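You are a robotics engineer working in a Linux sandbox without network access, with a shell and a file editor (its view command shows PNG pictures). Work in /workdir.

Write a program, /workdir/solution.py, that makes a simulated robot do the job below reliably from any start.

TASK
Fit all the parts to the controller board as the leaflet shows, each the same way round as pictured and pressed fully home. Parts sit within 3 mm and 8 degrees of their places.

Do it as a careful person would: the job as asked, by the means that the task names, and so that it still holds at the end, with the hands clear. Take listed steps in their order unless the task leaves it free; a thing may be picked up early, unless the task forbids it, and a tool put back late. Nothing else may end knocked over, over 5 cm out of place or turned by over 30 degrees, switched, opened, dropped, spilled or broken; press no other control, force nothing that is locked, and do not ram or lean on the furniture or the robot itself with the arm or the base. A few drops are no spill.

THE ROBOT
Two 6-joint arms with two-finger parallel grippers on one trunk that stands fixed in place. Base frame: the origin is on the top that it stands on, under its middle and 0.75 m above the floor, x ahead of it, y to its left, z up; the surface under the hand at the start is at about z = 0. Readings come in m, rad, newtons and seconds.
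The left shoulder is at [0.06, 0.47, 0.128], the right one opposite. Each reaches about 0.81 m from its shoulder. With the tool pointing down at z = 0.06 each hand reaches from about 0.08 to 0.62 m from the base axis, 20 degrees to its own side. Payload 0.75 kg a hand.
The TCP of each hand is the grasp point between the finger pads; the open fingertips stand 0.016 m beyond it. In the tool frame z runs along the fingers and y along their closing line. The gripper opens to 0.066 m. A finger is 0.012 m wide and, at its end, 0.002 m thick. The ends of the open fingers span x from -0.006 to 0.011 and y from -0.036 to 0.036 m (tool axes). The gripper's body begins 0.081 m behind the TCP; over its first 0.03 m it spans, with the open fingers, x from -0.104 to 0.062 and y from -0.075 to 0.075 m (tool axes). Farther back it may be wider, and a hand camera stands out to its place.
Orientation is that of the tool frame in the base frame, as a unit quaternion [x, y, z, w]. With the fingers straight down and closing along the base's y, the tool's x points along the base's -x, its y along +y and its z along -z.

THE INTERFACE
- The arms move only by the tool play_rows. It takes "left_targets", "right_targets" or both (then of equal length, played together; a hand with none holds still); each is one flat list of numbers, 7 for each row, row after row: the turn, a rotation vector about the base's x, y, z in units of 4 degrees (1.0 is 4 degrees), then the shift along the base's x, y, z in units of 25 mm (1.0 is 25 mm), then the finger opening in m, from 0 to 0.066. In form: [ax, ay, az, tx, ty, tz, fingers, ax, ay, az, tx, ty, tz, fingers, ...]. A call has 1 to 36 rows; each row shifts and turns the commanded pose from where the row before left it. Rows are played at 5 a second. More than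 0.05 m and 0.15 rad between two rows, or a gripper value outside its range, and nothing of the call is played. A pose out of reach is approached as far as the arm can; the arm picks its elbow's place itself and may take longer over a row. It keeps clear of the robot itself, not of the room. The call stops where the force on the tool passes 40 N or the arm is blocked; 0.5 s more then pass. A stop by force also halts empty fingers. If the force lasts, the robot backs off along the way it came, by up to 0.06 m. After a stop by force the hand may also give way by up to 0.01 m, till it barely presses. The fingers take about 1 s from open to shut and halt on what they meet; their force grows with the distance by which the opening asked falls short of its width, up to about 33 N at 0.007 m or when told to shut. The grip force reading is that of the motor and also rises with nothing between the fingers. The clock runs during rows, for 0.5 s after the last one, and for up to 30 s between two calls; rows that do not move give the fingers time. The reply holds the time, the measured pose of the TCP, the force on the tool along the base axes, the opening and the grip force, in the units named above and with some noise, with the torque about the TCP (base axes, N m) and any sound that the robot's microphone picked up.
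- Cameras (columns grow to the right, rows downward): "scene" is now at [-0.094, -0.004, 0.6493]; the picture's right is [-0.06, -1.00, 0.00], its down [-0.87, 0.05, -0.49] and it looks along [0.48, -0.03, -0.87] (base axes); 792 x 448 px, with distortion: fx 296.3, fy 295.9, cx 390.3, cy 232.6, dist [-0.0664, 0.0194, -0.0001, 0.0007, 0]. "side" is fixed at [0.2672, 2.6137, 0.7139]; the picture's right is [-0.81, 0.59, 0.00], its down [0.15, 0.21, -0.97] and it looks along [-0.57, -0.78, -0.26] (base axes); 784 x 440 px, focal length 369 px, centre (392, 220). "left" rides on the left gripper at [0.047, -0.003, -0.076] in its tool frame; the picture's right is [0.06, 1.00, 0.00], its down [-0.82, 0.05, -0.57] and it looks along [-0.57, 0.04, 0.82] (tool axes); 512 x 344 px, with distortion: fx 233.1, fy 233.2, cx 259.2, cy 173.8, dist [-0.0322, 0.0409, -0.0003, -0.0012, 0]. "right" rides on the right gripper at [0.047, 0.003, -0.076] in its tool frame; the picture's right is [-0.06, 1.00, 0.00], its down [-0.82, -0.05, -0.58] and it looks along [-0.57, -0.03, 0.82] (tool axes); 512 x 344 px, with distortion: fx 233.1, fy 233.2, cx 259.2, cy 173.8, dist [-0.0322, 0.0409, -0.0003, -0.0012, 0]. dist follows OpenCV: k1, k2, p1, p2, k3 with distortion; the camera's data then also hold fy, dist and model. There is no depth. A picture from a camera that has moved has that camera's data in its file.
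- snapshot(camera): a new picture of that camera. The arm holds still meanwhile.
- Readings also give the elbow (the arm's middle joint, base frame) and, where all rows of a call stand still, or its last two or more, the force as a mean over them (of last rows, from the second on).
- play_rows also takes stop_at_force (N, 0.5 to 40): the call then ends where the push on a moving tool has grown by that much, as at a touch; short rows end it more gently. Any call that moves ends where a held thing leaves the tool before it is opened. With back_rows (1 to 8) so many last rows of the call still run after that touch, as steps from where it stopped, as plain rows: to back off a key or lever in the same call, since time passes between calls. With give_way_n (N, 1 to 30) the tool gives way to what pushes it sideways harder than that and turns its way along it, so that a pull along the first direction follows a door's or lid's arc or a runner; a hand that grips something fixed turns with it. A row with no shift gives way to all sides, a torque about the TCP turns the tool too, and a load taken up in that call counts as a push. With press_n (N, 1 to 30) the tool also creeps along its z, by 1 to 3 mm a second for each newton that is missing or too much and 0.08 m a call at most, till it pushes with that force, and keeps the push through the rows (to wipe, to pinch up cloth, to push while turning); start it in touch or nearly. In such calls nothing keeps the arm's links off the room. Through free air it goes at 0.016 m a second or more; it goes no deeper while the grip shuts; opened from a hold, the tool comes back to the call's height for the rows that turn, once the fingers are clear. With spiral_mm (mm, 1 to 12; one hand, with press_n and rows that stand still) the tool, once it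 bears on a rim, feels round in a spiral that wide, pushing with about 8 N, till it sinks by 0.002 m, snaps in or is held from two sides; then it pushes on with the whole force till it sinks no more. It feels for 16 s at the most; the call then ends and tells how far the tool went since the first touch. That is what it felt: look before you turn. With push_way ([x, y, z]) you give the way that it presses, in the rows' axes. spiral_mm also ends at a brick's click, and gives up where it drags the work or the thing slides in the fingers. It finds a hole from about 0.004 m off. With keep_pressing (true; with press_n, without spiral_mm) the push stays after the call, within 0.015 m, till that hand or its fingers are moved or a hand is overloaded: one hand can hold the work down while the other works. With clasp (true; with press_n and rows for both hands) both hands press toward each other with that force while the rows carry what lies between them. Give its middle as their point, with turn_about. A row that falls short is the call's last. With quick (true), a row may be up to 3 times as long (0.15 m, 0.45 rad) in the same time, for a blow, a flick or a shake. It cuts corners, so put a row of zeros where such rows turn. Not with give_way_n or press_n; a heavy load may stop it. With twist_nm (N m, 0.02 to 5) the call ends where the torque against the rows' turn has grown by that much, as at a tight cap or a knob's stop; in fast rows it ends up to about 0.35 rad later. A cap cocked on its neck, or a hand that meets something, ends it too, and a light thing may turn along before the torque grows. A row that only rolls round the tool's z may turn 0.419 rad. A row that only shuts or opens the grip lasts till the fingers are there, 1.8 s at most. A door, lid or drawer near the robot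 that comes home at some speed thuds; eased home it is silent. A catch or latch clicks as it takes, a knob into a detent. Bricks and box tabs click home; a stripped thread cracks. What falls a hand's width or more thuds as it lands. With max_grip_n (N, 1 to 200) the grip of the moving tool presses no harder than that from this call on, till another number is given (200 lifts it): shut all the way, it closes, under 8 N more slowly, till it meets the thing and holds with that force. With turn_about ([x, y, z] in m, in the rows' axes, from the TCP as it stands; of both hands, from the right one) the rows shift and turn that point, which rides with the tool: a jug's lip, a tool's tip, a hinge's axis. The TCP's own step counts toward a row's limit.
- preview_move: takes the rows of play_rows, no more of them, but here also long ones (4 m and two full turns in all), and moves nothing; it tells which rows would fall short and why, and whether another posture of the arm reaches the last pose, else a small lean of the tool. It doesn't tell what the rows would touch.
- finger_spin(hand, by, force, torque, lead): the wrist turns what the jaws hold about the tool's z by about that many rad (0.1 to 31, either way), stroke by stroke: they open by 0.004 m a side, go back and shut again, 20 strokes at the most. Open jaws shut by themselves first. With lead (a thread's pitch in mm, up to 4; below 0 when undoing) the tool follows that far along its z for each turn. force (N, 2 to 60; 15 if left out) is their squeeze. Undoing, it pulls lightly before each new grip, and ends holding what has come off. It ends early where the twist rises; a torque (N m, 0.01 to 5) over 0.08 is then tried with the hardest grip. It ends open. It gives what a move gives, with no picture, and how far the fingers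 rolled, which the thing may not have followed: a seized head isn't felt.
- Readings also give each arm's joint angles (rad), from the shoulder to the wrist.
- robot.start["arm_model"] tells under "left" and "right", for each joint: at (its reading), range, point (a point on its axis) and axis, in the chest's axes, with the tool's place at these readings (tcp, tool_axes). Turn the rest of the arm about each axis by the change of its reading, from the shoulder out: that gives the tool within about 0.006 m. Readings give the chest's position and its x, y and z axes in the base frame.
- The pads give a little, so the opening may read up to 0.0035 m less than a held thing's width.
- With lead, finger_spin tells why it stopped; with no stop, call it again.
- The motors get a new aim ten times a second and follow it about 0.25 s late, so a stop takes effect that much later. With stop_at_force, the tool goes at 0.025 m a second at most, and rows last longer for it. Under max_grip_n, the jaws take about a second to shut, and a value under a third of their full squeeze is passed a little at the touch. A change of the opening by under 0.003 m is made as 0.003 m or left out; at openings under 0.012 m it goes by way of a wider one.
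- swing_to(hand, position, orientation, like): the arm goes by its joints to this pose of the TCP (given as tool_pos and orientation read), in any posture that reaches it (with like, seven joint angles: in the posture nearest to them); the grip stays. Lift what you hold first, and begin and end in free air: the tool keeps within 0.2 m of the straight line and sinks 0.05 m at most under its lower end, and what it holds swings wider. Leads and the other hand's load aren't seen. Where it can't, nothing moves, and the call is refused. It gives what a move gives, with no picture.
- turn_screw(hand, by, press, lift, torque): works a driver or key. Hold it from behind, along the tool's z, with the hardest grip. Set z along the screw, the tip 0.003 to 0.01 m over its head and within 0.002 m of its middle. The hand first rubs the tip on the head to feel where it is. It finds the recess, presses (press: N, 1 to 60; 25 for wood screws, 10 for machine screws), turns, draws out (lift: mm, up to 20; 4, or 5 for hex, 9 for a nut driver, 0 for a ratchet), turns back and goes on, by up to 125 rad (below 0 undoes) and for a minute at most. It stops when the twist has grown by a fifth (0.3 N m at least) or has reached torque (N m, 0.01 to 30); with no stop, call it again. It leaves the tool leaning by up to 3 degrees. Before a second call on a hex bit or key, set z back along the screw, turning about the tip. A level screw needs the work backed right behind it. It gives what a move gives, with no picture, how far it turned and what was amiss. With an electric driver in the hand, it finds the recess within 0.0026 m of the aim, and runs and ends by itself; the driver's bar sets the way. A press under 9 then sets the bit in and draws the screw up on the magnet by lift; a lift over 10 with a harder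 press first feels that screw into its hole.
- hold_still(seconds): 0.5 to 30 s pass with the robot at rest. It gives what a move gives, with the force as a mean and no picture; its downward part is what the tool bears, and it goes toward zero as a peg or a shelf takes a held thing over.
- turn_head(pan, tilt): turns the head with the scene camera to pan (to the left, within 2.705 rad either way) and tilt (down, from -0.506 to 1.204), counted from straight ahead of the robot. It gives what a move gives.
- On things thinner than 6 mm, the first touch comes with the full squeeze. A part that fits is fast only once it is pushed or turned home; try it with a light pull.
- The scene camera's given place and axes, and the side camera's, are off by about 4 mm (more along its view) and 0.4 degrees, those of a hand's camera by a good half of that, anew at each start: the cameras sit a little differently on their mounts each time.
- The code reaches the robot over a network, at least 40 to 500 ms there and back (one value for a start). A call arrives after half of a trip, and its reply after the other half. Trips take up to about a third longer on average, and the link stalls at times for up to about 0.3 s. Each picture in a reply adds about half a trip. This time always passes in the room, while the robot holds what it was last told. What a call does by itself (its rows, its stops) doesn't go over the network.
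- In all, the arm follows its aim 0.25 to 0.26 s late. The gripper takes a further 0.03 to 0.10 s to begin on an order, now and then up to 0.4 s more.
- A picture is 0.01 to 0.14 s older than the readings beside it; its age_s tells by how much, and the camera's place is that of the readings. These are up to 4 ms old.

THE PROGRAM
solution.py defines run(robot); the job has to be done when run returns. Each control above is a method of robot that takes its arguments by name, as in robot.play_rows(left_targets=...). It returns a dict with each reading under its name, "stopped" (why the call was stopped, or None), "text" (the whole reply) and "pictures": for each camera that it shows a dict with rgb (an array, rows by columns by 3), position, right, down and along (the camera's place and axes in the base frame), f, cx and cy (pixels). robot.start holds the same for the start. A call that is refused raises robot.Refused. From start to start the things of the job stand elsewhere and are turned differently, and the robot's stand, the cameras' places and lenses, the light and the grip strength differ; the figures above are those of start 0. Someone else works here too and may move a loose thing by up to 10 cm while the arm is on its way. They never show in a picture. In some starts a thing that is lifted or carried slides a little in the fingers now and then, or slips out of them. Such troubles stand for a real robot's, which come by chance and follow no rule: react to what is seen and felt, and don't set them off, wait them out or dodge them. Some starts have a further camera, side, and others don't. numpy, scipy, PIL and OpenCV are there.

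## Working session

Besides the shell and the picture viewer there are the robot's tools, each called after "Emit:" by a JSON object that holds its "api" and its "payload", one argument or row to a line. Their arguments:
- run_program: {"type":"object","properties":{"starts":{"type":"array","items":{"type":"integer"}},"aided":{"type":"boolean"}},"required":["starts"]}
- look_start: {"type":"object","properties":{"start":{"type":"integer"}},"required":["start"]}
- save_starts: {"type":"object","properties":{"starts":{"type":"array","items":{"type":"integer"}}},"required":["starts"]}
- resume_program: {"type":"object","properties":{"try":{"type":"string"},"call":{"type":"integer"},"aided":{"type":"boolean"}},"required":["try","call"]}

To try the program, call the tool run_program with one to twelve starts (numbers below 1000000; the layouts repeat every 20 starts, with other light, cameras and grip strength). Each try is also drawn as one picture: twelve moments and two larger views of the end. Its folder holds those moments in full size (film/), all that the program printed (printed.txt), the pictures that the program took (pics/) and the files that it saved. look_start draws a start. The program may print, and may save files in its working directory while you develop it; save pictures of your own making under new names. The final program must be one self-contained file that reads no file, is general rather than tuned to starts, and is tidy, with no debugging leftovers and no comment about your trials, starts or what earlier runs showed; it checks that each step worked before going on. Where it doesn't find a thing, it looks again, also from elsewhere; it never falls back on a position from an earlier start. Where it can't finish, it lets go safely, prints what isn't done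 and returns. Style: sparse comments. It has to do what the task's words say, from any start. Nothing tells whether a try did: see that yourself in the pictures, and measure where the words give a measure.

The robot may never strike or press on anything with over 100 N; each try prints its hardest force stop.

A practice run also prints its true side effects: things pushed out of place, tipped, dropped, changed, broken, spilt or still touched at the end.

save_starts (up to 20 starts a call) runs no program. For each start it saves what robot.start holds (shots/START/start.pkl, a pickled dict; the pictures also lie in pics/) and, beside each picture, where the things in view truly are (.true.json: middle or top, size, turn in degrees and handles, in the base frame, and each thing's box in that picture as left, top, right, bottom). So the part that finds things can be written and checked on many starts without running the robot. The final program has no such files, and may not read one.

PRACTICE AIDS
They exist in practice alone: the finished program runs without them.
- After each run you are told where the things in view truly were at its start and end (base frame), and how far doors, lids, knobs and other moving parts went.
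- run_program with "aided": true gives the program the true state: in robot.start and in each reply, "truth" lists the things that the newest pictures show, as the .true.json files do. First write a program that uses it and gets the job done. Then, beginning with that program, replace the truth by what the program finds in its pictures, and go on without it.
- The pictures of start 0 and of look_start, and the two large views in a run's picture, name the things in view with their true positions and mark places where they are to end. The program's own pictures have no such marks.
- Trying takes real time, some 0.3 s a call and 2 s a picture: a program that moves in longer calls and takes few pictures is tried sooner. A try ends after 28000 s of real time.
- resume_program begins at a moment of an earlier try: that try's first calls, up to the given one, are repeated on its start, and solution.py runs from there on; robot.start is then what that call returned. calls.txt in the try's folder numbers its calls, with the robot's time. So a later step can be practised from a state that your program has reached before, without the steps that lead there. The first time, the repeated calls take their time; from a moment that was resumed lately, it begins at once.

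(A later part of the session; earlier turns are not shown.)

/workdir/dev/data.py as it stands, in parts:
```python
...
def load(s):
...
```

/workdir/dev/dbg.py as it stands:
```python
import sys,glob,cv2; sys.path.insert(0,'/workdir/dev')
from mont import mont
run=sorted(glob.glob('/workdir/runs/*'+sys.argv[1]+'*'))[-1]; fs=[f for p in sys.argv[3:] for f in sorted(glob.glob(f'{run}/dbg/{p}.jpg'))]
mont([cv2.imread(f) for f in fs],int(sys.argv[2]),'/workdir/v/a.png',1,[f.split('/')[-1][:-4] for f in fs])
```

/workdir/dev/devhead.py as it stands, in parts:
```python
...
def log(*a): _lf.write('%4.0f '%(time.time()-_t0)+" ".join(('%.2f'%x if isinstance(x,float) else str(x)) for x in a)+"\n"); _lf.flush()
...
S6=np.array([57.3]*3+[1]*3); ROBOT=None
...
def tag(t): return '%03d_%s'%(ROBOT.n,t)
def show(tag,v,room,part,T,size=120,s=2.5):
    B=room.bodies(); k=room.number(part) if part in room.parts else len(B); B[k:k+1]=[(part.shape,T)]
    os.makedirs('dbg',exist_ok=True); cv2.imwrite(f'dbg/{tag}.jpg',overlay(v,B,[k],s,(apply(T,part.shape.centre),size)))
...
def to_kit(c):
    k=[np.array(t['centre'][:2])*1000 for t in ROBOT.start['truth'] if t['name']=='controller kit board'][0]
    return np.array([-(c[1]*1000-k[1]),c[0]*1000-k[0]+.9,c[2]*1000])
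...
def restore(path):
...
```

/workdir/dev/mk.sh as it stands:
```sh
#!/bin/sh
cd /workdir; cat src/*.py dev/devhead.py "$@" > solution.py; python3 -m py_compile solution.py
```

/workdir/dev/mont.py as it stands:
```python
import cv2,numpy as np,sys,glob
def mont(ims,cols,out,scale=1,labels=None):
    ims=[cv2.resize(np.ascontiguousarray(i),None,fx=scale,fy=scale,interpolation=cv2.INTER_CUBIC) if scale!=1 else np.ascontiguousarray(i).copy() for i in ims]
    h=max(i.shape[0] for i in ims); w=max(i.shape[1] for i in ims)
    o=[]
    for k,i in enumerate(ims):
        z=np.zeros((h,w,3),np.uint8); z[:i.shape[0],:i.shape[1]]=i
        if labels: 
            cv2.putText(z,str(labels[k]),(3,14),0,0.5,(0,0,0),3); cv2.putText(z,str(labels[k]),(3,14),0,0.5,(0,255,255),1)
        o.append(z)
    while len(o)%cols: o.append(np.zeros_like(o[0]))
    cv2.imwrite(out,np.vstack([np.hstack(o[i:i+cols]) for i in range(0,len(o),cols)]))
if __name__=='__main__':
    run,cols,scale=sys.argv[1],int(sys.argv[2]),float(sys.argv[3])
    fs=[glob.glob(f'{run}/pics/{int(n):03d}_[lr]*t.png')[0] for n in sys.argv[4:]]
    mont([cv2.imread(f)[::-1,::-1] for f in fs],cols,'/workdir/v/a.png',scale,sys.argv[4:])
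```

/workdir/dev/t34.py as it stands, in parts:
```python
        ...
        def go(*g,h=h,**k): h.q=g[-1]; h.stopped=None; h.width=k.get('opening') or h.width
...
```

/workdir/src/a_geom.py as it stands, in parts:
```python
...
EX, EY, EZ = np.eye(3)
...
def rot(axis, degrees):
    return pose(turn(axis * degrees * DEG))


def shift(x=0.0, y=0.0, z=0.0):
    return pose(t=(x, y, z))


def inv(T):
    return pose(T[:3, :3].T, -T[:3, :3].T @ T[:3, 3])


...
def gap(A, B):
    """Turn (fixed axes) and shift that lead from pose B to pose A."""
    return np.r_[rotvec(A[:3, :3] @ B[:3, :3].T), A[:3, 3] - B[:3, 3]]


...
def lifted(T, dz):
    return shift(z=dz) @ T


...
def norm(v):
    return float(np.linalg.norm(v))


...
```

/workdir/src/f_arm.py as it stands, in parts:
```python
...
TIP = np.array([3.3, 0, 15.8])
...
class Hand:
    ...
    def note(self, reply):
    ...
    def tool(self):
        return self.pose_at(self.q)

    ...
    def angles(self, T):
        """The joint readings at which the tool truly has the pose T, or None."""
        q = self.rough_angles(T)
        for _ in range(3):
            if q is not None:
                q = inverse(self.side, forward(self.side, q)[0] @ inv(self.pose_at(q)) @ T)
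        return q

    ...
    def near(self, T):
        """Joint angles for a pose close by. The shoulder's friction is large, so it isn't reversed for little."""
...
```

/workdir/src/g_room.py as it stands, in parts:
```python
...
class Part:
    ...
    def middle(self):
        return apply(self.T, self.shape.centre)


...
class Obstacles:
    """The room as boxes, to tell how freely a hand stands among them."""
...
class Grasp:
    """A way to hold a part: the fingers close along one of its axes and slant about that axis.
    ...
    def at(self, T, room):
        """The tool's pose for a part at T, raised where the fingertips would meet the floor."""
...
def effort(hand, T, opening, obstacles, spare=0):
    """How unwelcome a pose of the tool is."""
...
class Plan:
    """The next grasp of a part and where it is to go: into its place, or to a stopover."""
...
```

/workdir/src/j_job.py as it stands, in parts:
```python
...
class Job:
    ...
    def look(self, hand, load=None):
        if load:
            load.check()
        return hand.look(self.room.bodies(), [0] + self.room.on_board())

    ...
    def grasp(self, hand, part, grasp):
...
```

```bash
cd /workdir && cat src/d_view.py | head -200; grep -nE "" runs/032_start35/log.txt | sed -n 1,140p | cut -c1-190
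```

```text
# ---------------------------------------------------------------- seeing

class View:
    """An undistorted picture and the pose T of the camera that took it."""
    maps = {}

    def __init__(self, picture):
        rgb = np.ascontiguousarray(picture["rgb"], np.float32)
        self.h, self.w = rgb.shape[:2]
        self.f = np.array([picture["f"], picture.get("fy", picture["f"])], float)
        self.c = np.array([picture["cx"], picture["cy"]], float)
        dist = np.array(picture.get("dist", np.zeros(5)), float)
        key = (*self.f, *self.c, *dist)
        if key not in self.maps:
            K = np.array([[self.f[0], 0, self.c[0]], [0, self.f[1], self.c[1]], [0, 0, 1]])
            u, v = cv2.initUndistortRectifyMap(K, dist, None, K, (self.w, self.h), cv2.CV_32FC1)
            inside = (u > 1) & (v > 1) & (u < self.w - 2) & (v < self.h - 2)
            inside[[0, -1]] = inside[:, [0, -1]] = False
            self.maps[key] = u, v, inside
        u, v, inside = self.maps[key]
        self.rgb = cv2.remap(rgb, u, v, cv2.INTER_CUBIC, borderMode=cv2.BORDER_REPLICATE).clip(0, 255)
        self.clear = inside.astype(np.uint8)
        U, _, V = np.linalg.svd(np.array([picture[k] for k in ("right", "down", "along")], float).T)
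        self.T = pose(U @ V, 1000 * np.array(picture["position"], float))

    def pixel(self, local):
        return local[..., :2] / np.maximum(local[..., 2:], 1.0) * self.f + self.c

    def project(self, P):
        return self.pixel(apply(inv(self.T), P))

    def rays(self, uv):
        return np.concatenate([(uv - self.c) / self.f, np.ones(uv.shape[:-1] + (1,))], -1)

    def ground(self, uv, z):
        d = self.rays(np.asarray(uv, float)) @ self.T[:3, :3].T
        return self.T[:3, 3] + d * ((z - self.T[2, 3]) / np.minimum(d[..., 2:], -1e-3))

    def sample(self, uv, image=None, mode=cv2.INTER_LINEAR):
        uv = np.ascontiguousarray(uv, np.float32)
        out = cv2.remap(self.rgb if image is None else image, uv[None] if uv.ndim == 2 else uv, None, mode)
        return out[0] if uv.ndim == 2 else out

    def shows(self, uv):
        return self.sample(uv, self.clear, cv2.INTER_NEAREST) > 0


class Hits:
    """What the rays through pixels uv meet first among bodies, a list of (shape, pose)."""

    def __init__(self, view, bodies, uv):
        size = uv.shape[:-1]
        uv = uv.reshape(-1, 2)
        n = len(uv)
        rays = view.rays(uv).T.astype(np.float32)
        depth = np.full(n, np.inf, np.float32)
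        body, solid, face = np.full(n, -1), np.full(n, -1), np.full(n, 4)
        material, up = np.zeros(n, int), np.ones(n, np.float32)
        order = np.argsort(uv[:, 0], kind="stable")
        us, vs = uv[order].T
        for b, (shape, T) in enumerate(bodies):
            M = inv(T) @ view.T
            corners = apply(inv(M), shape.corners)
            px = view.pixel(corners)
            low, high = px.min(1), px.max(1)
            cut = corners[..., 2].min(1) < 1
            low[cut], high[cut] = -1e9, 1e9
            first, last = np.searchsorted(us, low[:, 0]), np.searchsorted(us, high[:, 0])
            todo = np.flatnonzero((last > first) & (corners[..., 2].max(1) > 1))
            if not len(todo):
                continue
            D = M[:3, :3].astype(np.float32) @ rays + np.float32(1e-9)
            ups = FACES @ T[2, :3]
            for i in todo:
                v = vs[first[i]:last[i]]
                k = order[first[i]:last[i]][(v >= low[i, 1]) & (v <= high[i, 1])]
                if not len(k):
                    continue
                d = D[:, k]
                o = (M[:3, 3] - shape.mid[i]).astype(np.float32)[:, None]
                middle, reach = -o / d, shape.half[i].astype(np.float32)[:, None] / np.abs(d)
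                if shape.round[i]:
                    a = d[0] ** 2 + d[1] ** 2
                    middle[:2] = -(o[0] * d[0] + o[1] * d[1]) / a
                    root = middle[0] ** 2 - (o[0] ** 2 + o[1] ** 2 - shape.half[i, 0] ** 2) / a
                    reach[:2] = np.sign(root) * np.sqrt(np.abs(root))
                enter = middle - reach
                near = enter.max(0)
                hit = (near < (middle + reach).min(0)) & (near > 0) & (near < depth[k])
                k, axis = k[hit], enter[:, hit].argmax(0)
                side = 2 * axis + (D[axis, k] > 0)
                if shape.round[i]:
                    side[axis < 2] = 0
                depth[k], body[k], solid[k], face[k] = near[hit], b, i, side
                material[k], up[k] = shape.material[i], ups[side]
        self.depth, self.body, self.solid, self.face, self.material, self.up = (
            a.reshape(size) for a in (depth, body, solid, face, material, up))

    def colours(self):
        return PALETTE[self.material] * (0.58 + 0.3 * self.up + 0.12 * self.up ** 2)[..., None]


ACROSS = np.arange(-4.25, 4.3, 0.5)
TAPS = np.arange(-3, 3.1, 1.0)
TAPER = np.exp(-0.5 * (TAPS / 2.2) ** 2)


class Edges:
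    """The visible edges of some of the bodies, each with the colours expected across it."""

    def __init__(self, view, bodies, chosen, learn=False, most=900):
        self.view = view
        parts = []
        for b in chosen:
            shape, T = bodies[b]
            P, tangent, owner = shape.edges(apply(inv(T), view.T[:3, 3]))
            parts.append((apply(T, P), tangent @ T[:3, :3].T, np.full(len(P), b), owner, np.arange(len(P)),
                          np.arange(len(P)) >= len(shape.points)))
        P, tangent, body, owner, index, outline = map(np.concatenate, zip(*parts))
        uv, depth = view.project(P), apply(inv(view.T), P)[:, 2]
        along = (view.project(P + 0.1 * tangent) - uv) * depth[:, None] / (0.1 * view.f[0])
        normal = unit(along) @ [[0, 1], [-1, 0]]
        k = np.flatnonzero((depth > 20) & (np.linalg.norm(along, axis=1) > 0.3)
                           & view.shows(uv + 4 * normal) & view.shows(uv - 4 * normal))
        if len(k):
            h = Hits(view, bodies, uv[k, None] + normal[k, None] * np.array([[-0.25], [0.25]]))
            own = (h.body == body[k, None]) & (h.solid == owner[k, None])
            own &= np.abs(h.depth - depth[k, None]) < (0.9 + 0.006 * depth + 3 * outline)[k, None]
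            k = k[own.any(1)]
        if len(k) > most:
            k = k[np.linspace(0, len(k) - 1, most).astype(int)]
        self.count = len(k)
        self.P, self.normal, self.body, self.index = P[k], normal[k], body[k], index[k]
        self.tangent, self.owner = tangent[k], owner[k]
        if not self.count:
            return
        across = uv[k, None] + normal[k, None] * ACROSS[:, None]
        h = Hits(view, bodies, across)
        colours = h.colours()
        if learn:
            colours = self.learn(h, colours, view.sample(across), view.shows(across))
        x = (TAPS[:, None] - (ACROSS[1:] + ACROSS[:-1]) / 2) / 0.95
        self.pattern = np.einsum("tk,nkc->ntc", np.exp(-0.5 * x * x) * 0.42, np.diff(colours, axis=1))
        self.pattern *= TAPER[:, None]
        self.contrast = np.linalg.norm(self.pattern, axis=(1, 2))
        self.pattern /= self.contrast[:, None, None] + 1e-6

    @staticmethod
    def learn(hits, colours, seen, shown):
        """Replace nominal colours by those that the picture has inside each kind of face."""
        kind = ((hits.body + 1) * len(PALETTE) + hits.material) * 6 + hits.face
        inner = shown.copy()
        for s in (1, 2, 3):
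            inner[:, s:] &= kind[:, s:] == kind[:, :-s]
            inner[:, :-s] &= kind[:, s:] == kind[:, :-s]
        if not inner.any():
            return colours
        colours = colours * np.median((seen[inner] + 8) / (colours[inner] + 8), axis=0)
        for k in np.unique(kind[inner]):
            found = seen[inner & (kind == k)]
            trust = len(found) / (len(found) + 4)
            colours[kind == k] += trust * (np.median(found, axis=0) - colours[kind == k])
        return colours

    def responses(self, P, reach):
        """How well the picture fits each pattern at whole-pixel offsets along the normal."""
        uv = self.view.project(P)
        steps = np.arange(-reach - 3.5, reach + 3.6)
        line = uv[:, None] + self.normal[:, None] * steps[:, None]
        side = (self.normal @ [[0, 1], [-1, 0]])[:, None]
        seen = sum(self.view.sample(line + s * side) for s in (-1, 0, 1)) / 3
        shown = self.view.shows(line)
        slope = np.diff(seen, axis=1) * (shown[:, 1:] & shown[:, :-1])[..., None]
        window = np.lib.stride_tricks.sliding_window_view(slope, len(TAPS), axis=1) * TAPER
        dot = np.einsum("nsct,ntc->ns", window, self.pattern)
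        power = np.einsum("nsct,nsct->ns", window, window)
        return uv, dot / np.sqrt(power + 25), np.sqrt(power)

    def match(self, P, reach):
        """For each edge point: where along its normal the picture has it, and how surely."""
        uv, fit, strength = self.responses(P, reach + 1)
        offset = np.arange(-reach, reach + 1)
        mid, before, after = fit[:, 1:-1], fit[:, :-2], fit[:, 2:]
        sure = (mid.clip(0.45) - 0.45) / 0.55 * strength[:, 1:-1] / (strength[:, 1:-1] + 10)
        sure *= (mid >= before) & (mid > after) & (self.contrast > 4)[:, None]
        n, k = np.arange(len(P)), (sure * np.exp(-(offset / (reach + 0.5)) ** 2)).argmax(1)
        fine = 0.5 * (before - after)[n, k] / np.minimum((before + after - 2 * mid)[n, k], -1e-4)
        return np.sum(uv * self.normal, 1) + offset[k] + fine.clip(-0.5, 0.5), sure[n, k]

    def slopes(self, P):
        """Pixels along each normal for a millimetre of motion of its point."""
        view = self.view
        c = apply(inv(view.T), P)
        n = self.normal * view.f / c[:, 2:]
        return np.c_[n, -np.sum(n * c[:, :2], 1) / c[:, 2]] @ view.T[:3, :3].T


1: 107   examine ['processor'] [-267.   -6.   13.] 2 processor q 0.47 share 0.52 face 5 | err [-0.7 -0.2 -0.3] yaw 92/92 tilt 0/0
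2: 135   examine ['relay'] [321.   3.  13.] 2 relay q 0.51 share 0.61 face 3 | err [ 0.6 -0.2  0.4] yaw 122/122 tilt 90/90
3: 156   examine ['relay'] [132.  12.  13.] 2 relay q 0.62 share 0.75 face 3 | err [1.1 0.5 0.1] yaw -6/-6 tilt 90/90
4: 196   examine ['driver', 'red fuse'] [-315.   54.   13.] 2 driver q 0.56 share 0.64 face 2 | err [-0.4  0.2 -1.3] yaw -64/-64 tilt 95/95
5: 239   examine ['driver', 'red fuse'] [-129.   57.   13.] 2 red fuse q 0.69 share 0.81 face 3 | err [-0.1  0.5  0.5] yaw -107/-107 tilt 90/90
6: 300   examine ['driver'] [-186.  -48.   13.] 2 driver q 0.53 share 0.63 face 5 | err [-1.  -0.2 -0.5] yaw -179/-178 tilt 2/3
7: 352   examine ['driver'] [-222.   81.   13.] 2 driver q 0.49 share 0.64 face 3 | err [-1.   1.1 -0.5] yaw 54/53 tilt 95/95
8: 388   examine ['blue fuse'] [-126.  -27.   13.] 2 blue fuse q 0.63 share 0.73 face 3 | err [-0.6 -0.2  0.6] yaw -123/-123 tilt 90/90
9: 420   examine ['terminal'] [168.  87.  13.] 2 terminal q 0.65 share 0.83 face 3 | err [1.  0.4 0. ] yaw -93/-93 tilt 90/90
10: 458   examine ['terminal'] [333. -51.  13.] 2 terminal q 0.60 share 0.89 face 3 | err [ 1.3  0.3 -0.3] yaw 154/155 tilt 90/90
11: 486   examine ['terminal'] [243.  93.  13.] 2 terminal q 0.53 share 0.82 face 3 | err [ 1.2  1.1 -0.4] yaw 104/104 tilt 90/90
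12: 515   examine ['knob'] [ -12. -123.   13.] 2 knob q 0.79 share 0.59 face 0 | err [-0.1  0.2  0.3] yaw 96/-175 tilt 90/90
13: 554   examine ['power'] [297.  48.  13.] 2 power q 0.55 share 0.39 face 0 | err [ 0.5 -0.  -0.7] yaw -30/-77 tilt 90/90
14: 555 PLAN ('processor', -55, 0) [-272.7    6.7   13.7] face 5 cost 0.11 left (0, 1, 0, 10, 0) None call 98
15: 568   seen 0.46 kit 0.54 moved [ 0.7  0.1 -0.1] | err [-0.1 -0.1 -0.5] yaw 91/92 tilt 0/0
16: 568   ways 119.05 46.88
17: 576   gripped 43.00 of 44.00 miss [-0.4  0.3  0.3 -0.3  0.1 -0.3]
18: 590   in hand 0.50  0.50 [-0.3 -0.3 -0.1  0.2 -0.4 -0.7] | err [-0.1  0.2  1. ] yaw 0/0 tilt 0/1
19: 595     peck [2.4 0. ] -> [ 3.8 -0.3  4.2] F 3
20: 600     peck [2.4 0. ] -> [ 1.8 -1.5  0.5] F 9
21: 602     touch 0.52 was [ 1.8 -1.4  0.5] now [ 1.8 -1.7  0.1] | err [-0.3  0.6  0.5] yaw -0/0 tilt 1/1 board [-0.1 -0.   0. ]
22: 611     peck [0. 0.] -> [-0.5  1.8  0.1] F 7
23: 619     peck [0. 0.] -> [-0.5 -0.2 -0.8] F 6
24: 623       press 10 [-0.3 -0.1 -3. ] [-9. -3. 10.]
25: 629       call 117 play_rows  heard: snap
26: 629       press 14 [-0.8 -0.1 -6. ] [-2. -1. 16.]
27: 644   DONE processor True 0.61 [-0.  -3.   0.9 -0.4  0.4  1.5] | err [-0.   0.2  0.5] yaw -0/0 tilt 0/1
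28: 644 PLAN ('driver', -62, 43.1) [-181.   -47.3   22.5] face 5 cost 0.17 left (0, 1, 0, 10, 0) None call 121
29: 654   seen 0.66 kit 0.62 moved [ 0.  -0.5  0.3] | err [-1.  -0.6  0.8] yaw -178/-178 tilt 2/4
30: 654   ways 150.03 97.32
31: 668   gripped 19.10 of 20.20 miss [ 0.2  0.4  0.1 -0.5  1.6 -0.3]
32: 679       call 130 play_rows STOP stopped in row 3 (left hand): the force on the tool passed its limit at 40 N (the readings are from after the stop); the commanded pose is now the measu
33: 679 TROUBLE stopped in row 3 (left hand): the force on the tool passed its limit at 40 N (the readings call 130
34: 686   in hand 0.39 SLID 0.56 [ 0.  -3.9 -0.5 -0.1 -0.1 -0.4] | err [-0.6 -1.2  1.1] yaw -177/-177 tilt 5/6
35: 695   in hand 0.05 SLID 0.08 [ 0.1 23.4 -0.1  0.2  0.1  3.3] | err [-3.2 -1.6  1.9] yaw 150/-170 tilt 23/1
36: 712       call 136 play_rows STOP stopped in row 7 (left hand): the force on the tool passed its limit at 40 N (the readings are from after the stop); the commanded pose is now the measu
37: 717       call 137 play_rows STOP stopped in row 5 (left hand): the force on the tool passed its limit at 50 N (the readings are from after the stop); the commanded pose is now the measu
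38: 729   put 0.05 True moved [ 0.   0.   3.7  0.6 -0.8 -0. ] | err [ -4.3  -4.2 -24.5] yaw 154/-170 tilt 0/1
39: 748   examine ['driver'] [-237.  -145.5   11.5] 2 driver q 0.11 share 0.43 face 5 | err [  6.5   7.3 -24.5] yaw 103/-170 tilt 0/1
40: 792   examine ['driver'] [-225.5 -134.8   11.5] 3 driver q 0.07 share 0.34 face 5 | err [ -0.6  -3.2 -21.3] yaw 102/-170 tilt 4/1
41: 823   examine ['driver'] [-232.6 -145.3   14.7] 4 driver q 0.13 share 0.39 face 5 | err [ 11.4  -1.8 -21.5] yaw -77/-170 tilt 18/1
42: 823 TROUBLE has gone call 147
43: 854 PLAN ('driver', -62, 43.1) [-228.    81.    13.5] face 3 cost 3.65 left (2, -1, 0, 10, 0) [-240.4 -146.5    7.8] call 149
44: 870   seen 0.00 kit 0.02 moved [-0.1 -0.2 -0. ] 
45: 870 TROUBLE isn't where it was call 151
46: 884 PLAN ('driver', -62, 43.1) [-321.4   55.1    6.7] face 2 cost 2.45 left (0, -1, 90, 10, 0) [-240.4 -146.5    7.8] call 153
47: 901   seen 0.50 kit 0.02 moved [-0.4 -0.4  0.2] | err [-0.8 -0.2 -1. ] yaw -64/-64 tilt 95/95
48: 901   ways 101.77 83.71
49: 918 TROUBLE the fingers can't get at it call 160
50: 953   examine ['driver'] [-228.    81.    13.5] 2 driver q 0.00 share -0.17 face 1 | err [82.7 36.8 17.6] yaw 149/-64 tilt 121/95
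51: 953 TROUBLE has gone call 166
52: 999   examine ['driver'] [-321.8   54.7    7. ] 2 driver q 0.50 share 0.64 face 2 | err [-0.8 -0.2 -0.8] yaw -65/-64 tilt 95/95
53:1006 PLAN ('driver', -62, 43.1) [-321.8   54.7    7.2] face 2 cost 2.06 left (0, 1, 42, 10, 0) [-240.4 -152.     6. ] call 172
54:1050   seen 0.63 kit 0.00 moved [0.3 0.1 0.4] | err [-0.5 -0.1 -0.4] yaw -64/-64 tilt 95/95
55:1050   ways 160.16 112.60
56:1068   gripped 19.10 of 20.20 miss [-1.   0.8  0.  -1.8 -2.1  0.3]
57:1099   in hand 0.57  0.57 [ 0.  -0.2  0.1  0.2 -0.  -0.4] | err [-1.6  0.   0.8] yaw -150/-150 tilt 2/2
58:1106       call 184 play_rows STOP stopped in row 3 (left hand): the force on the tool passed its limit at 52 N (the readings are from after the stop); the commanded pose is now the measu
59:1113       call 185 play_rows STOP stopped in row 4 (left hand): the force on the tool passed its limit at 54 N (the readings are from after the stop); the commanded pose is now the measu
60:1127   put 0.05 True moved [ 0.  -0.   4.4 -6.4  1.1 -0. ] | err [-12.7 -10.2 -23.5] yaw -145/-169 tilt 0/1
61:1147   examine ['driver'] [-235.3 -152.5   11.5] 2 driver q 0.12 share 0.33 face 1 | err [  7.4   1.2 -24.3] yaw 1/-169 tilt 118/1
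62:1182   examine ['driver'] [-221.6 -139.9   10.7] 3 driver q 0.12 share 0.32 face 5 | err [  6.    7.4 -21.7] yaw 100/-169 tilt 9/1
63:1232   examine ['driver'] [-223.  -133.7   13.3] 4 driver q 0.08 share 0.30 face 5 | err [ 10.2  -3.2 -22.2] yaw 105/-169 tilt 12/1
64:1232 TROUBLE has gone call 195
65:1399     route right free 0.25 90 q [ 1.5  0.4  1.3 -0.   1.5 -0.4]
66:1421     route right free 0.20 90 q [ 0.7 -0.5  2.2 -0.   1.4  0.7]
67:1562     board search 0.05 0.05 [-0.  -0.   0.6 -0.2  1.1 -0. ]
68:1563     board search 0.04 0.04 [ -0.    0.   -0.9   4.1 -18.3   0. ]
69:1605   examine ['driver'] [-195.  -30.   13.] 2 driver q 0.13 share 0.26 face 2 | err [104.8 -11.9  -4.2] yaw 92/61 tilt 97/92
70:1645   examine ['driver'] [-189.2  -34.    11.8] 3 driver q 0.18 share 0.30 face 2 | err [104.7 -10.8  -4.4] yaw 86/61 tilt 97/92
71:1698   examine ['driver'] [-189.3  -32.9   11.6] 4 driver q 0.15 share 0.30 face 2 | err [104.6 -10.7  -4.4] yaw 87/61 tilt 96/92
72:1771   examine ['driver'] [-291.  -21.   13.] 2 driver q 0.50 share 0.61 face 3 | err [-0.7 -0.6 -0.5] yaw 61/61 tilt 92/92
73:1833   examine ['driver'] [-222. -162.   13.] 2 driver q 0.13 share 0.39 face 5 | err [ -6.6 -10.4 -22.8] yaw -169/-169 tilt 27/1
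74:1863   examine ['driver'] [-235.6 -151.5   12.2] 3 driver q 0.10 share 0.47 face 5 | err [  6.4  -7.7 -23.6] yaw 12/-169 tilt 6/1
75:1892   examine ['driver'] [-222.6 -148.8   11.4] 4 driver q 0.12 share 0.45 face 5 | err [ 11.1   0.1 -21.9] yaw -82/-169 tilt 10/1
76:1928   examine ['driver'] [-222. -144.   13.] 2 driver q 0.07 share 0.36 face 5 | err [  5.   12.  -21.5] yaw 92/-175 tilt 0/126
77:1969   examine ['driver'] [-210.  -148.1   11.5] 3 driver q 0.17 share 0.39 face 4 | err [ -6.8   9.4 -20.9] yaw -154/-175 tilt 138/126
78:2002   examine ['driver'] [-221.8 -150.7   12.1] 4 driver q 0.17 share 0.42 face 5 | err [  9.8  -1.2 -20.2] yaw -77/-169 tilt 16/1
79:2007 PLAN ('driver', -62, 43.1) [-294.7  -22.7   15.5] face 3 cost 1.37 left (0, 1, -48, 10, 0) [ -70.4 -152.     6. ] call 282
80:2036   seen 0.62 kit 0.04 moved [-0.   0.2  0.3] | err [-0.7 -0.4 -0.3] yaw 61/61 tilt 92/92
81:2036   ways 137.73 107.28
82:2051       call 287 play_rows STOP stopped in row 3 (left hand): the force on the tool passed its limit at 40 N (the readings are from after the stop); the commanded pose is now the measu
83:2051 TROUBLE the fingers can't get at it call 287
84:2087   examine ['driver'] [-294.7  -22.5   15.7] 2 driver q 0.48 share 0.57 face 3 | err [-0.5  0.  -0.9] yaw 61/61 tilt 92/92
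85:2093 PLAN ('driver', -62, 43.1) [-294.5  -22.1   15.1] face 3 cost 1.43 left (0, -1, -42, 10, 0) [-240.4 -152.     6. ] call 293
86:2108   seen 0.45 kit 0.00 moved [-0.4 -0.3  0.1] | err [-0.9 -0.3 -0.7] yaw 61/61 tilt 92/92
87:2108   ways 126.69 83.45
88:2123 TROUBLE the fingers can't get at it call 299
89:2159   examine ['driver'] [-294.9  -22.4   15.3] 2 driver q 0.54 share 0.61 face 3 | err [-1.2 -0.3 -0.7] yaw 61/61 tilt 92/92
90:2162 PLAN ('driver', -20, 43.1) [-294.2  -25.4   15.3] face 3 cost 1.30 left (0, 1, -48, 10, 0) [ -70.4 -152.     6. ] call 306
91:2177   seen 0.66 kit 0.02 moved [0.1 0.  0.2] | err [-1.1 -0.2 -0.6] yaw 62/61 tilt 92/92
92:2177   ways 145.77 112.31
93:2184       call 310 play_rows STOP stopped in row 7 (left hand): the force on the tool passed its limit at 40 N (the readings are from after the stop); the commanded pose is now the measu
94:2184 TROUBLE the fingers can't get at it call 310
95:2207   examine ['driver'] [-294.1  -25.3   15.4] 2 driver q 0.46 share 0.57 face 3 | err [-0.7 -0.1 -0.6] yaw 61/61 tilt 92/92
96:2213 PLAN ('driver', -20, 43.1) [-293.7  -25.2   15.4] face 3 cost 1.51 left (0, -1, -42, 10, 0) [-145.4 -152.     6. ] call 316
97:2231   seen 0.44 kit 0.02 moved [-0.  -0.3 -0.1] | err [-0.7 -0.4 -0.7] yaw 61/61 tilt 92/92
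98:2231   ways 124.45 80.23
99:2246 TROUBLE the fingers can't get at it call 322
100:2286   examine ['driver'] [-293.7  -25.5   15.3] 2 driver q 0.57 share 0.60 face 3 | err [-0.3  0.1 -0.8] yaw 62/62 tilt 92/92
101:2291 PLAN ('driver', -20, 43.1) [-293.3  -29.    15.2] face 3 cost 2.00 left (0, 1, -48, 5, 0) [ -70.4 -152.     6. ] call 329
102:2308   seen 0.65 kit 0.01 moved [0.2 0.2 0.1] | err [-0.1  0.4 -0.6] yaw 62/62 tilt 92/92
103:2308   ways 144.62 110.96
104:2317       call 334 play_rows STOP stopped in row 4 (left hand): the force on the tool passed its limit at 45 N (the readings are from after the stop); the commanded pose is now the meas
105:2317 TROUBLE the fingers can't get at it call 334
106:2356   examine ['driver'] [-293.1  -28.7   15.4] 2 driver q 0.47 share 0.58 face 3 | err [-0.4  0.  -0.7] yaw 61/62 tilt 92/92
107:2364 PLAN ('driver', -20, 43.1) [-292.4  -28.1   15.3] face 3 cost 2.16 right (0, 1, -48, 10, 0) [  99.6 -152.     6. ] call 340
108:2388   seen 0.61 kit 0.03 moved [-0.2  0.4  1.1] | err [-0.6  0.4  1.4] yaw 63/63 tilt 91/92
109:2388   ways 150.68 107.82
110:2402       call 348 play_rows STOP stopped in row 4 (right hand): the force on the tool passed its limit at 40 N (the readings are from after the stop); the commanded pose is now the mea
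111:2402 TROUBLE the fingers can't get at it call 348
112:2431   examine ['driver'] [-292.6  -27.7   16.4] 2 driver q 0.45 share 0.60 face 3 | err [-0.3  0.3  0.5] yaw 63/63 tilt 93/92
113:2436 PLAN ('driver', -20, 43.1) [-293.3  -27.8   15.5] face 3 cost 2.22 left (0, -1, -42, 5, 0) [-145.4 -152.     6. ] call 356
114:2449   seen 0.51 kit 0.00 moved [-0.1 -0.3 -0.3] | err [-0.4 -0.1  0.2] yaw 63/63 tilt 92/92
115:2449   ways 131.43 87.03
116:2465 TROUBLE the fingers can't get at it call 363
117:2491   examine ['driver'] [-293.4  -28.2   15.2] 2 driver q 0.54 share 0.61 face 3 | err [-0.2  0.4  0.3] yaw 63/63 tilt 92/92
118:2498 PLAN ('driver', -20, 43.1) [-293.2  -28.7   15.3] face 3 cost 2.26 left (0, 1, -48, 10, 4) [ -70.4 -152.     6. ] call 370
119:2512   seen 0.63 kit 0.01 moved [0.3 0.1 0.2] | err [0.  0.5 0.6] yaw 64/63 tilt 92/92
120:2512   ways 147.40 111.68
121:2522       call 375 play_rows STOP stopped in row 6 (left hand): the force on the tool passed its limit at 40 N (the readings are from after the stop); the commanded pose is now the meas
122:2522 TROUBLE the fingers can't get at it call 375
123:2553   examine ['driver'] [-293.   -28.6   15.6] 2 driver q 0.49 share 0.58 face 3 | err [-0.9 -0.3 -0. ] yaw 63/63 tilt 92/92
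124:2559 PLAN ('driver', -20, 43.1) [-292.9  -28.4   15. ] face 3 cost 2.27 left (0, -1, -42, 10, 4) [ -70.4 -152.     6. ] call 381
125:2574   seen 0.46 kit 0.00 moved [-0.3 -0.3  0. ] | err [-1.2 -0.6 -0. ] yaw 63/63 tilt 92/92
126:2574   ways 119.46 78.83
127:2588 TROUBLE the fingers can't get at it call 387
128:2615   examine ['driver'] [-293.2  -28.7   15. ] 2 driver q 0.54 share 0.60 face 3 | err [-1.  -0.4  0.2] yaw 63/63 tilt 92/92
129:2620 PLAN ('driver', -20, 43.1) [-293.   -28.5   15.2] face 3 cost 2.37 left (0, -1, -48, 10, 0) [-145.4 -152.     6. ] call 394
130:2634   seen 0.55 kit 0.00 moved [-0.2 -0.2  0.2] | err [-1.2 -0.6  0.4] yaw 63/63 tilt 92/92
131:2635   ways 143.98 98.49
132:2649 TROUBLE the fingers can't get at it call 401
133:2687   examine ['driver'] [-293.2  -28.7   15.4] 2 driver q 0.53 share 0.60 face 3 | err [-1.   0.   0.1] yaw 64/64 tilt 92/92
134:2691 PLAN ('driver', 22, 43.1) [-293.   -33.1   15.1] face 3 cost 1.27 left (0, 1, -48, 10, 0) [ -70.4 -152.     6. ] call 408
135:2701   seen 0.64 kit 0.05 moved [0.  0.5 0.3] | err [-1.   0.5  0.4] yaw 64/64 tilt 92/92
136:2701   ways 145.26 112.21
137:2710       call 414 play_rows STOP stopped in row 2 (left hand): the force on the tool passed its limit at 42 N (the readings are from after the stop); the commanded pose is now the meas
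138:2710 TROUBLE the fingers can't get at it call 414
139:2735   examine ['driver'] [-293.   -32.6   15.4] 2 driver q 0.51 share 0.57 face 3 | err [-0.2  0.6 -0. ] yaw 64/64 tilt 92/92
140:2743 PLAN ('driver', 22, 43.1) [-292.2  -32.5   15. ] face 3 cost 1.48 left (0, -1, -42, 10, 0) [-145.4 -152.     6. ] call 420
```

```bash
cd /workdir && ls runs/032_start35/dbg | head -50; python3 dev/dbg.py 032_start35 4 '0[45]*exam*' '12*' '13*' 2>&1 | tail -2; sed -n 118,140p runs/032_start35/calls.txt | cut -c1-220; ls runs/032_start35/pics | sed -n 40,80p | tr '\n' ' '
```

```text
045_exam.jpg
050_exam.jpg
054_exam.jpg
059_exam.jpg
063_exam.jpg
067_exam.jpg
071_exam.jpg
075_exam.jpg
080_exam.jpg
085_exam.jpg
089_exam.jpg
093_exam.jpg
098_exam.jpg
101_pick.jpg
110_hand.jpg
113_touch.jpg
121_done.jpg
123_pick.jpg
132_hand.jpg
134_hand.jpg
140_put.jpg
142_exam.jpg
145_exam.jpg
147_exam.jpg
151_pick.jpg
155_pick.jpg
166_exam.jpg
172_exam.jpg
175_pick.jpg
183_hand.jpg
188_put.jpg
190_exam.jpg
192_exam.jpg
195_exam.jpg
255_exam.jpg
257_exam.jpg
259_exam.jpg
264_exam.jpg
269_exam.jpg
271_exam.jpg
273_exam.jpg
277_exam.jpg
280_exam.jpg
282_exam.jpg
284_pick.jpg
293_exam.jpg
295_pick.jpg
306_exam.jpg
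308_pick.jpg
316_exam.jpg
118 318.1 s play_rows
119 319.5 s play_rows
120 321.1 s play_rows
121 321.2 s snapshot
122 328.5 s play_rows
123 328.6 s snapshot
124 331.3 s play_rows
125 333.3 s play_rows
126 334.7 s play_rows
127 336.2 s play_rows
128 337.2 s play_rows
129 338.6 s play_rows
130 340.0 s play_rows
131 341.4 s play_rows
132 341.5 s snapshot
133 344.4 s play_rows
134 344.5 s snapshot
135 347.7 s play_rows
136 349.6 s play_rows
137 351.2 s play_rows
138 353.4 s play_rows
139 354.9 s play_rows
140 355.0 s snapshot
042_left.png 045_left.json 045_left.png 047_left.json 047_left.png 050_left.json 050_left.png 053_left.json 053_left.png 057_left.json 057_left.png 061_right.json 061_right.png 064_right.json 064_right.png 067_right.json 067_right.png 069_right.json 069_right.png 073_left.json 073_left.png 076_left.json 076_left.png 079_left.json 079_left.png 081_left.json 081_left.png 084_left.json 084_left.png 086_left.json 086_left.png 089_left.json 089_left.png 091_left.json 091_left.png 094_left.json 094_left.png 096_left.json 096_left.png 100_right.json 100_right.png 
```

View /workdir/v/a.png

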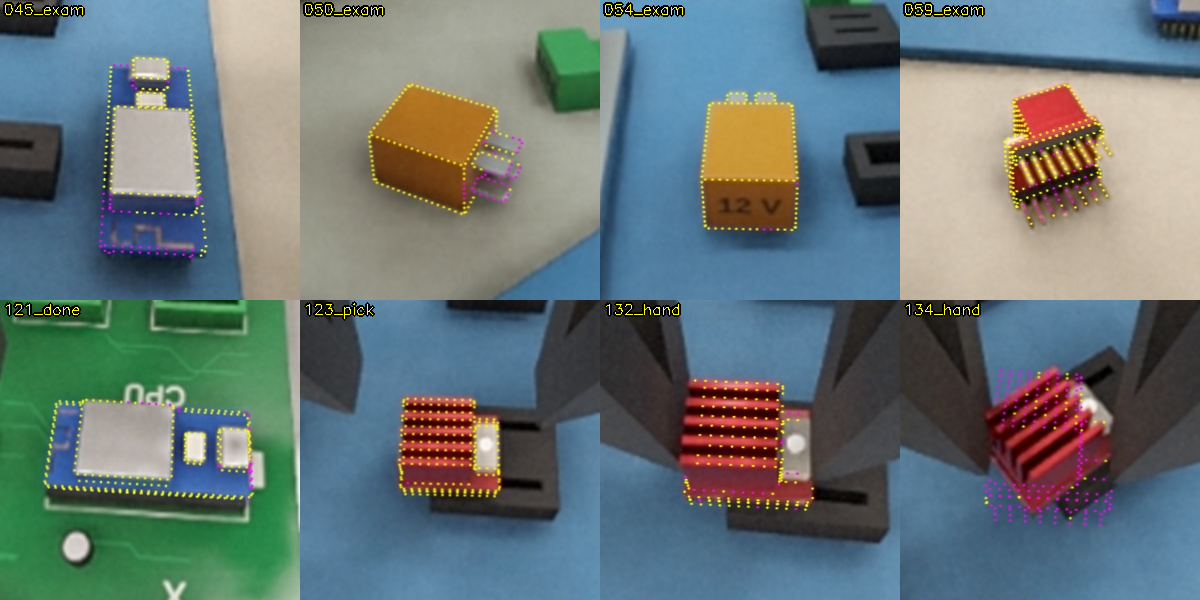

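```bash
cd /workdir && cat > dev/exp_t.py <<'EOF'
def main(robot):
    job,d=restore('032_start35/ck_121'); room=job.room
    for h in job.hands: h.note(robot.start)
    place=d['place']; part=min((p for p in room.parts if p.name=='driver'),key=lambda p:norm(p.middle[:2]-(-181,-47)))
    plan=Plan(room,job.hands,part,place); hand=plan.hand
    job.grasp(hand,part,plan.grasp)
    T0=hand.tool.copy(); P0=part.T.copy()
    def rep(t,look=False):
        log(t,'moved',gap(hand.tool@shift(*TIP),T0@shift(*TIP))*S6,'F',hand.force,'w',hand.width,hand.stopped and 'STOP')
        if look:
            v=job.look(hand); show(tag(t.replace(' ','_')),v,room,part,hand.tool@job.load.G)
            for x in ROBOT.now:
                if x['name'] in('driver module','controller kit board') : log('   ',x['name'],to_kit(x['centre']),x['yaw'],x['tilt'])
    rep('gripped',True)
    hand.go(hand.near(lifted(T0,4))); rep('up4')
    for dx in(-2,-4,-6):
        hand.go(hand.near(shift(dx,0,4)@T0)); rep('out %d'%dx)
    rep('out',True)
    hand.go(hand.near(shift(0,0,3)@T0)); rep('back')
    c=shift(-181,-47,14)
    for a in(6,12,18):
        hand.go(hand.near(shift(0,0,3)@c@rot(EY,-a)@inv(c)@T0)); rep('rockY %d'%-a)
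    rep('rockY',True)
    hand.go(hand.near(shift(0,0,3)@T0)); rep('back')
    for a in(6,12,18):
        hand.go(hand.near(shift(0,0,3)@c@rot(EY,a)@inv(c)@T0)); rep('rockY %d'%a)
    rep('rockY2',True)
    hand.go(hand.near(shift(0,0,4)@T0)); rep('back',True)
EOF
dev/mk.sh dev/exp_t.py; ls runs | tail -3
```

```text
032_start37
032_start38
032_start39
```

Emit:
{"api": "resume_program", "payload": {
  "try": "032_start35",
  "call": 121,
  "aided": true
}}

```text
start 35: the program ran to its end; ended at 361 s after 25 calls; force stops 0; side effects: cb driver0 is still touched; picture: runs/033_start35/film.png
truly, at the start (base frame, m): processor module middle [0.331, 0.202, 0.014], turned 2.0 degrees; driver module middle [0.277, 0.11, 0.023], turned 92.0 degrees; driver module middle [0.404, 0.157, 0.014], turned -37.0 degrees; driver module middle [0.379, 0.251, 0.008], turned -154.0 degrees; plug-in relay middle [0.323, -0.394, 0.008], turned 32.0 degrees; plug-in relay middle [0.338, -0.203, 0.014], turned -96.0 degrees; blade fuse middle [0.382, 0.056, 0.008], turned 163.0 degrees; blade fuse middle [0.3, 0.051, 0.008], turned 147.0 degrees; terminal plug middle [0.409, -0.239, 0.013], turned 177.0 degrees; terminal plug middle [0.273, -0.4, 0.007], turned 65.0 degrees; terminal plug middle [0.417, -0.314, 0.013], turned 14.0 degrees; power plug middle [0.37, -0.368, 0.006], turned -167.0 degrees; controller board middle [0.325, -0.07, 0.023], turned -90.0 degrees; controller kit board middle [0.325, -0.07, 0.008], turned -90.0 degrees; controller leaflet middle [0.595, 0.048, 0.133], turned -90.0 degrees; test lead middle [0.288, 0.437, 0.009]
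truly, at the end (base frame, m): driver module middle [0.277, 0.105, 0.024], turned 92.0 degrees; driver module middle [0.405, 0.153, 0.014], turned -36.0 degrees; plug-in relay middle [0.323, -0.394, 0.008], turned 32.0 degrees; blade fuse middle [0.3, 0.047, 0.008], turned 147.0 degrees; terminal plug middle [0.411, -0.242, 0.013], turned 180.0 degrees; terminal plug middle [0.273, -0.4, 0.007], turned 65.0 degrees; terminal plug middle [0.419, -0.318, 0.013], turned 15.0 degrees; power plug middle [0.371, -0.372, 0.006], turned 172.0 degrees; controller board middle [0.326, -0.074, 0.023], turned -90.0 degrees; controller kit board middle [0.326, -0.074, 0.008], turned -90.0 degrees; controller leaflet middle [0.595, 0.048, 0.133], turned -90.0 degrees; turntable kit board middle [0.365, -0.07, -0.207], turned -90.0 degrees; test lead middle [0.288, 0.437, 0.009]; shirt tub middle [0.355, -0.605, 0.04], turned 180.0 degrees; test lead middle [0.204, 0.437, 0.009]; orange t-shirt middle [0.365, -0.614, 0.039], its own corners (two of the hem, then the upper outer ends) [[0.37, -0.533, 0.006], [0.388, -0.609, 0.005], [0.267, -0.63, 0.005], [0.438, -0.553, 0.007]], the middle of its top edge [0.312, -0.706, 0.006], 17% lying open
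truly, parts that move: brown mailer left inner wall turns from 90 (shut) to 0 (open) degrees: 0 at the start, 0 to 0 on the way, 0 at the end
```

```bash
cd /workdir && cat runs/033_start35/log.txt | cut -c1-200; python3 dev/dbg.py 033_start35 3 '*'
```

```text
 347   seen 0.64 kit 0.62 moved [-0.1 -0.4  0.3] | err [-1.  -0.6  0.8] yaw -178/-178 tilt 2/4
 347   ways 149.01 68.60
 358   gripped 19.10 of 20.20 miss [-0.4  0.3  0.  -0.3 -0.6  0.4]
 358 gripped moved [0. 0. 0. 0. 0. 0.] F [-6.5 -3.7  0.3] w 19.10 None
 359     driver module [-180.   -47.1   22. ] 92.00 4
 359     driver module [-227.    79.9   14. ] -37.00 95
 359     controller kit board [-0.   0.9  8. ] -90.00 0
 363 up4 moved [-0.3  0.2  0.1  0.1 -0.1 -0.4] F [  7.1   4.4 -11.8] w 19.10 None
 366 out -2 moved [-0.   0.1 -0.1 -0.7 -0.3 -0.5] F [ 20.6  10.9 -14.6] w 19.10 None
 369 out -4 moved [-0.5  0.7 -0.  -5.7 -3.8 -0.2] F [ 20.6  10.2 -19.9] w 19.10 None
 372 out -6 moved [-0.3  0.6 -0.3 -7.4 -1.3  2. ] F [ 14.4   7.1 -21.4] w 19.10 None
 372 out moved [-0.3  0.6 -0.3 -7.4 -1.3  2. ] F [ 14.4   7.1 -21.4] w 19.10 None
 373     driver module [-188.   -48.1   25. ] 92.00 4
 373     driver module [-234.    79.9   16. ] -37.00 95
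 373     controller kit board [-7.  -0.1  9. ] -90.00 0
 377 back moved [-0.2  0.7 -0.4 -6.1  0.9  1.7] F [  4.5   3.  -19.9] w 19.10 None
 379 rockY -6 moved [-0.2 -5.5  0.1 -3.8  0.7  0. ] F [ 11.1   8.2 -18.7] w 19.30 None
 381 rockY -12 moved [  0.1 -12.    0.2  -0.3  -0.4   2.7] F [ 11.2   8.3 -19.1] w 18.90 None
 384 rockY -18 moved [  0.3 -18.5  -0.1  -0.5  -0.4   6.6] F [  7.7   7.1 -18.5] w 14.30 None
 384 rockY moved [  0.3 -18.5  -0.1  -0.5  -0.4   6.6] F [  7.7   7.1 -18.5] w 14.30 None
 385     driver module [-179.   -48.1   25. ] 92.00 10
 385     driver module [-225.    78.9   15. ] -36.00 95
 385     controller kit board [2.  0.9 9. ] -90.00 0
 392 back moved [ 0.5 -0.7  0.5  1.4  0.   8.3] F [-15.2  -7.3 -12.3] w 12.80 None
 395 rockY 6 moved [0.2 5.4 0.4 2.8 1.1 8. ] F [-17.   -8.9  -4.6] w 12.80 None
 399 rockY 12 moved [ 0.5 11.2  0.4  4.4  1.4  8.1] F [-13.4  -7.6   1.8] w 12.80 None
 403 rockY 18 moved [ 0.2 17.  -0.3  4.9  1.5  8.1] F [-12.7  -6.2   4.8] w 13.20 None
 403 rockY2 moved [ 0.2 17.  -0.3  4.9  1.5  8.1] F [-12.7  -6.2   4.8] w 13.20 None
 404     driver module [-174.   -46.1   24. ] 93.00 13
 404     driver module [-223.    80.9   14. ] -36.00 95
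 404     controller kit board [4.  1.9 8. ] -90.00 0
 410 back moved [ 0.7 -0.6 -0.9  2.1  0.9  7.1] F [5.9 3.9 5.1] w 13.20 None
 411     driver module [-175.   -47.1   24. ] 92.00 6
 411     driver module [-223.    80.9   14. ] -36.00 95
 411     controller kit board [4.  1.9 8. ] -90.00 0
 411 END calls 146 t 360.40 cpu 3.32 threads 1 2 vm
```

View /workdir/v/a.png

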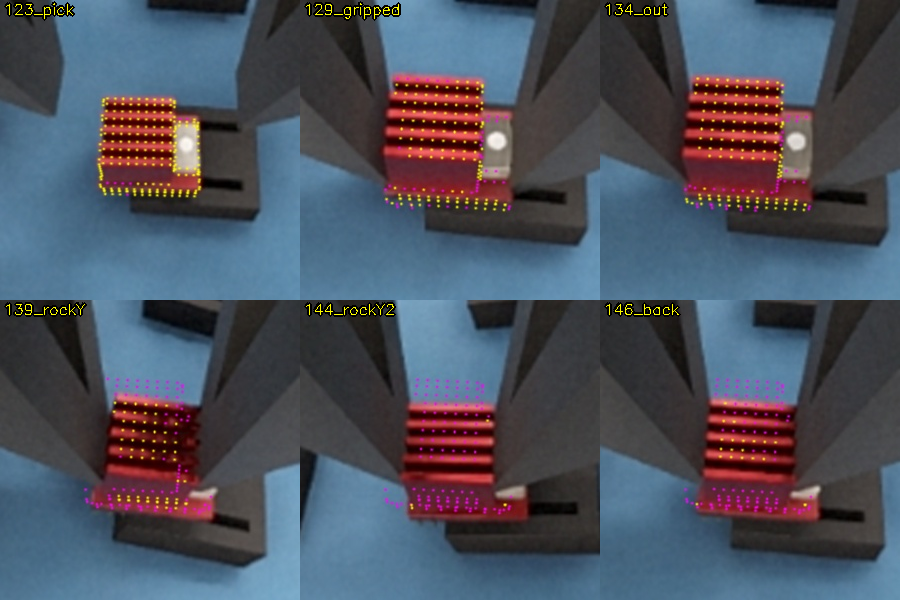

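```bash
cd /workdir && cat > dev/exp_t.py <<'EOF'
def main(robot):
    job,d=restore('032_start35/ck_121'); room=job.room
    for h in job.hands: h.note(robot.start)
    place=d['place']; part=min((p for p in room.parts if p.name=='driver'),key=lambda p:norm(p.middle[:2]-(-181,-47)))
    plan=Plan(room,job.hands,part,place); hand=plan.hand
    g=plan.grasp
    if AXIS==1:
        g=min((Grasp('driver',1,s,0) for s in(-1,1)),key=lambda g:effort(hand,g.at(part.T,room),g.opening,Obstacles(room,part)))
    job.grasp(hand,part,g)
    T0=hand.tool.copy(); P0=part.T.copy()
    def rep(t,look=False):
        log(t,'moved',gap(hand.tool@shift(*TIP),T0@shift(*TIP))*S6,'F',hand.force,'w',hand.width,hand.stopped and 'STOP')
        if look:
            v=job.look(hand); show(tag(t.replace(' ','_')),v,room,part,hand.tool@job.load.G)
            k=[to_kit(x['centre']) for x in ROBOT.now if x['name']=='controller kit board']
            for x in ROBOT.now:
                if x['name']=='driver module' and abs(to_kit(x['centre'])[1]+47)<20: log('   ',x['name'],to_kit(x['centre'])-k[0]+(0,.9,8),x['yaw'],x['tilt'],'kit',k[0])
    rep('gripped',True)
    c=shift(-181,-47,14)
    for ax,amp,up in MOVES:
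        qs=[hand.angles(shift(0,0,up)@c@rot(ax,a*amp)@inv(c)@T0) for a in(1,-1,1,-1,1,-1,0)]
        hand.go(*qs,ease=False); rep('wig %d %d %d'%(ax.argmax(),amp,up),True)
AXIS=0; MOVES=[(EX,8,4),(EX,12,5),(EZ,8,5),(EY,6,5),(EY,9,6),(EY,9,6)]
EOF
dev/mk.sh dev/exp_t.py
```

```text
(no output)
```

Emit:
{"api": "resume_program", "payload": {
  "try": "032_start35",
  "call": 121,
  "aided": true
}}

```text
start 35: the program ran to its end; ended at 377 s after 20 calls; force stops 0; side effects: cb driver0 is still touched; picture: runs/034_start35/film.png
truly, at the start (base frame, m): processor module middle [0.331, 0.202, 0.014], turned 2.0 degrees; driver module middle [0.277, 0.11, 0.023], turned 92.0 degrees; driver module middle [0.404, 0.157, 0.014], turned -37.0 degrees; driver module middle [0.379, 0.251, 0.008], turned -154.0 degrees; plug-in relay middle [0.323, -0.394, 0.008], turned 32.0 degrees; plug-in relay middle [0.338, -0.203, 0.014], turned -96.0 degrees; blade fuse middle [0.382, 0.056, 0.008], turned 163.0 degrees; blade fuse middle [0.3, 0.051, 0.008], turned 147.0 degrees; terminal plug middle [0.409, -0.239, 0.013], turned 177.0 degrees; terminal plug middle [0.273, -0.4, 0.007], turned 65.0 degrees; terminal plug middle [0.417, -0.314, 0.013], turned 14.0 degrees; power plug middle [0.37, -0.368, 0.006], turned -167.0 degrees; controller board middle [0.325, -0.07, 0.023], turned -90.0 degrees; controller kit board middle [0.325, -0.07, 0.008], turned -90.0 degrees; controller leaflet middle [0.595, 0.048, 0.133], turned -90.0 degrees; test lead middle [0.288, 0.437, 0.009]
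truly, at the end (base frame, m): driver module middle [0.274, 0.109, 0.023], turned 93.0 degrees; driver module middle [0.401, 0.158, 0.014], turned -36.0 degrees; plug-in relay middle [0.323, -0.394, 0.008], turned 32.0 degrees; blade fuse middle [0.298, 0.052, 0.008], turned 148.0 degrees; terminal plug middle [0.408, -0.238, 0.013], turned 177.0 degrees; terminal plug middle [0.273, -0.4, 0.007], turned 65.0 degrees; terminal plug middle [0.417, -0.313, 0.013], turned 14.0 degrees; power plug middle [0.37, -0.368, 0.006], turned 165.0 degrees; controller kit board middle [0.323, -0.07, 0.008], turned -90.0 degrees; controller board middle [0.323, -0.07, 0.023], turned -90.0 degrees; controller leaflet middle [0.595, 0.048, 0.133], turned -90.0 degrees; turntable kit board middle [0.365, -0.07, -0.207], turned -90.0 degrees; test lead middle [0.288, 0.437, 0.009]; test lead middle [0.204, 0.437, 0.009]; shirt tub middle [0.355, -0.605, 0.04], turned 180.0 degrees; brown mailer left inner wall middle [0.34, 0.227, -0.27], turned to 0.0 degrees (shut 90.0, open 0.0)
truly, parts that move: brown mailer left inner wall turns from 90 (shut) to 0 (open) degrees: 0 at the start, 0 to 0 on the way, 0 at the end
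```

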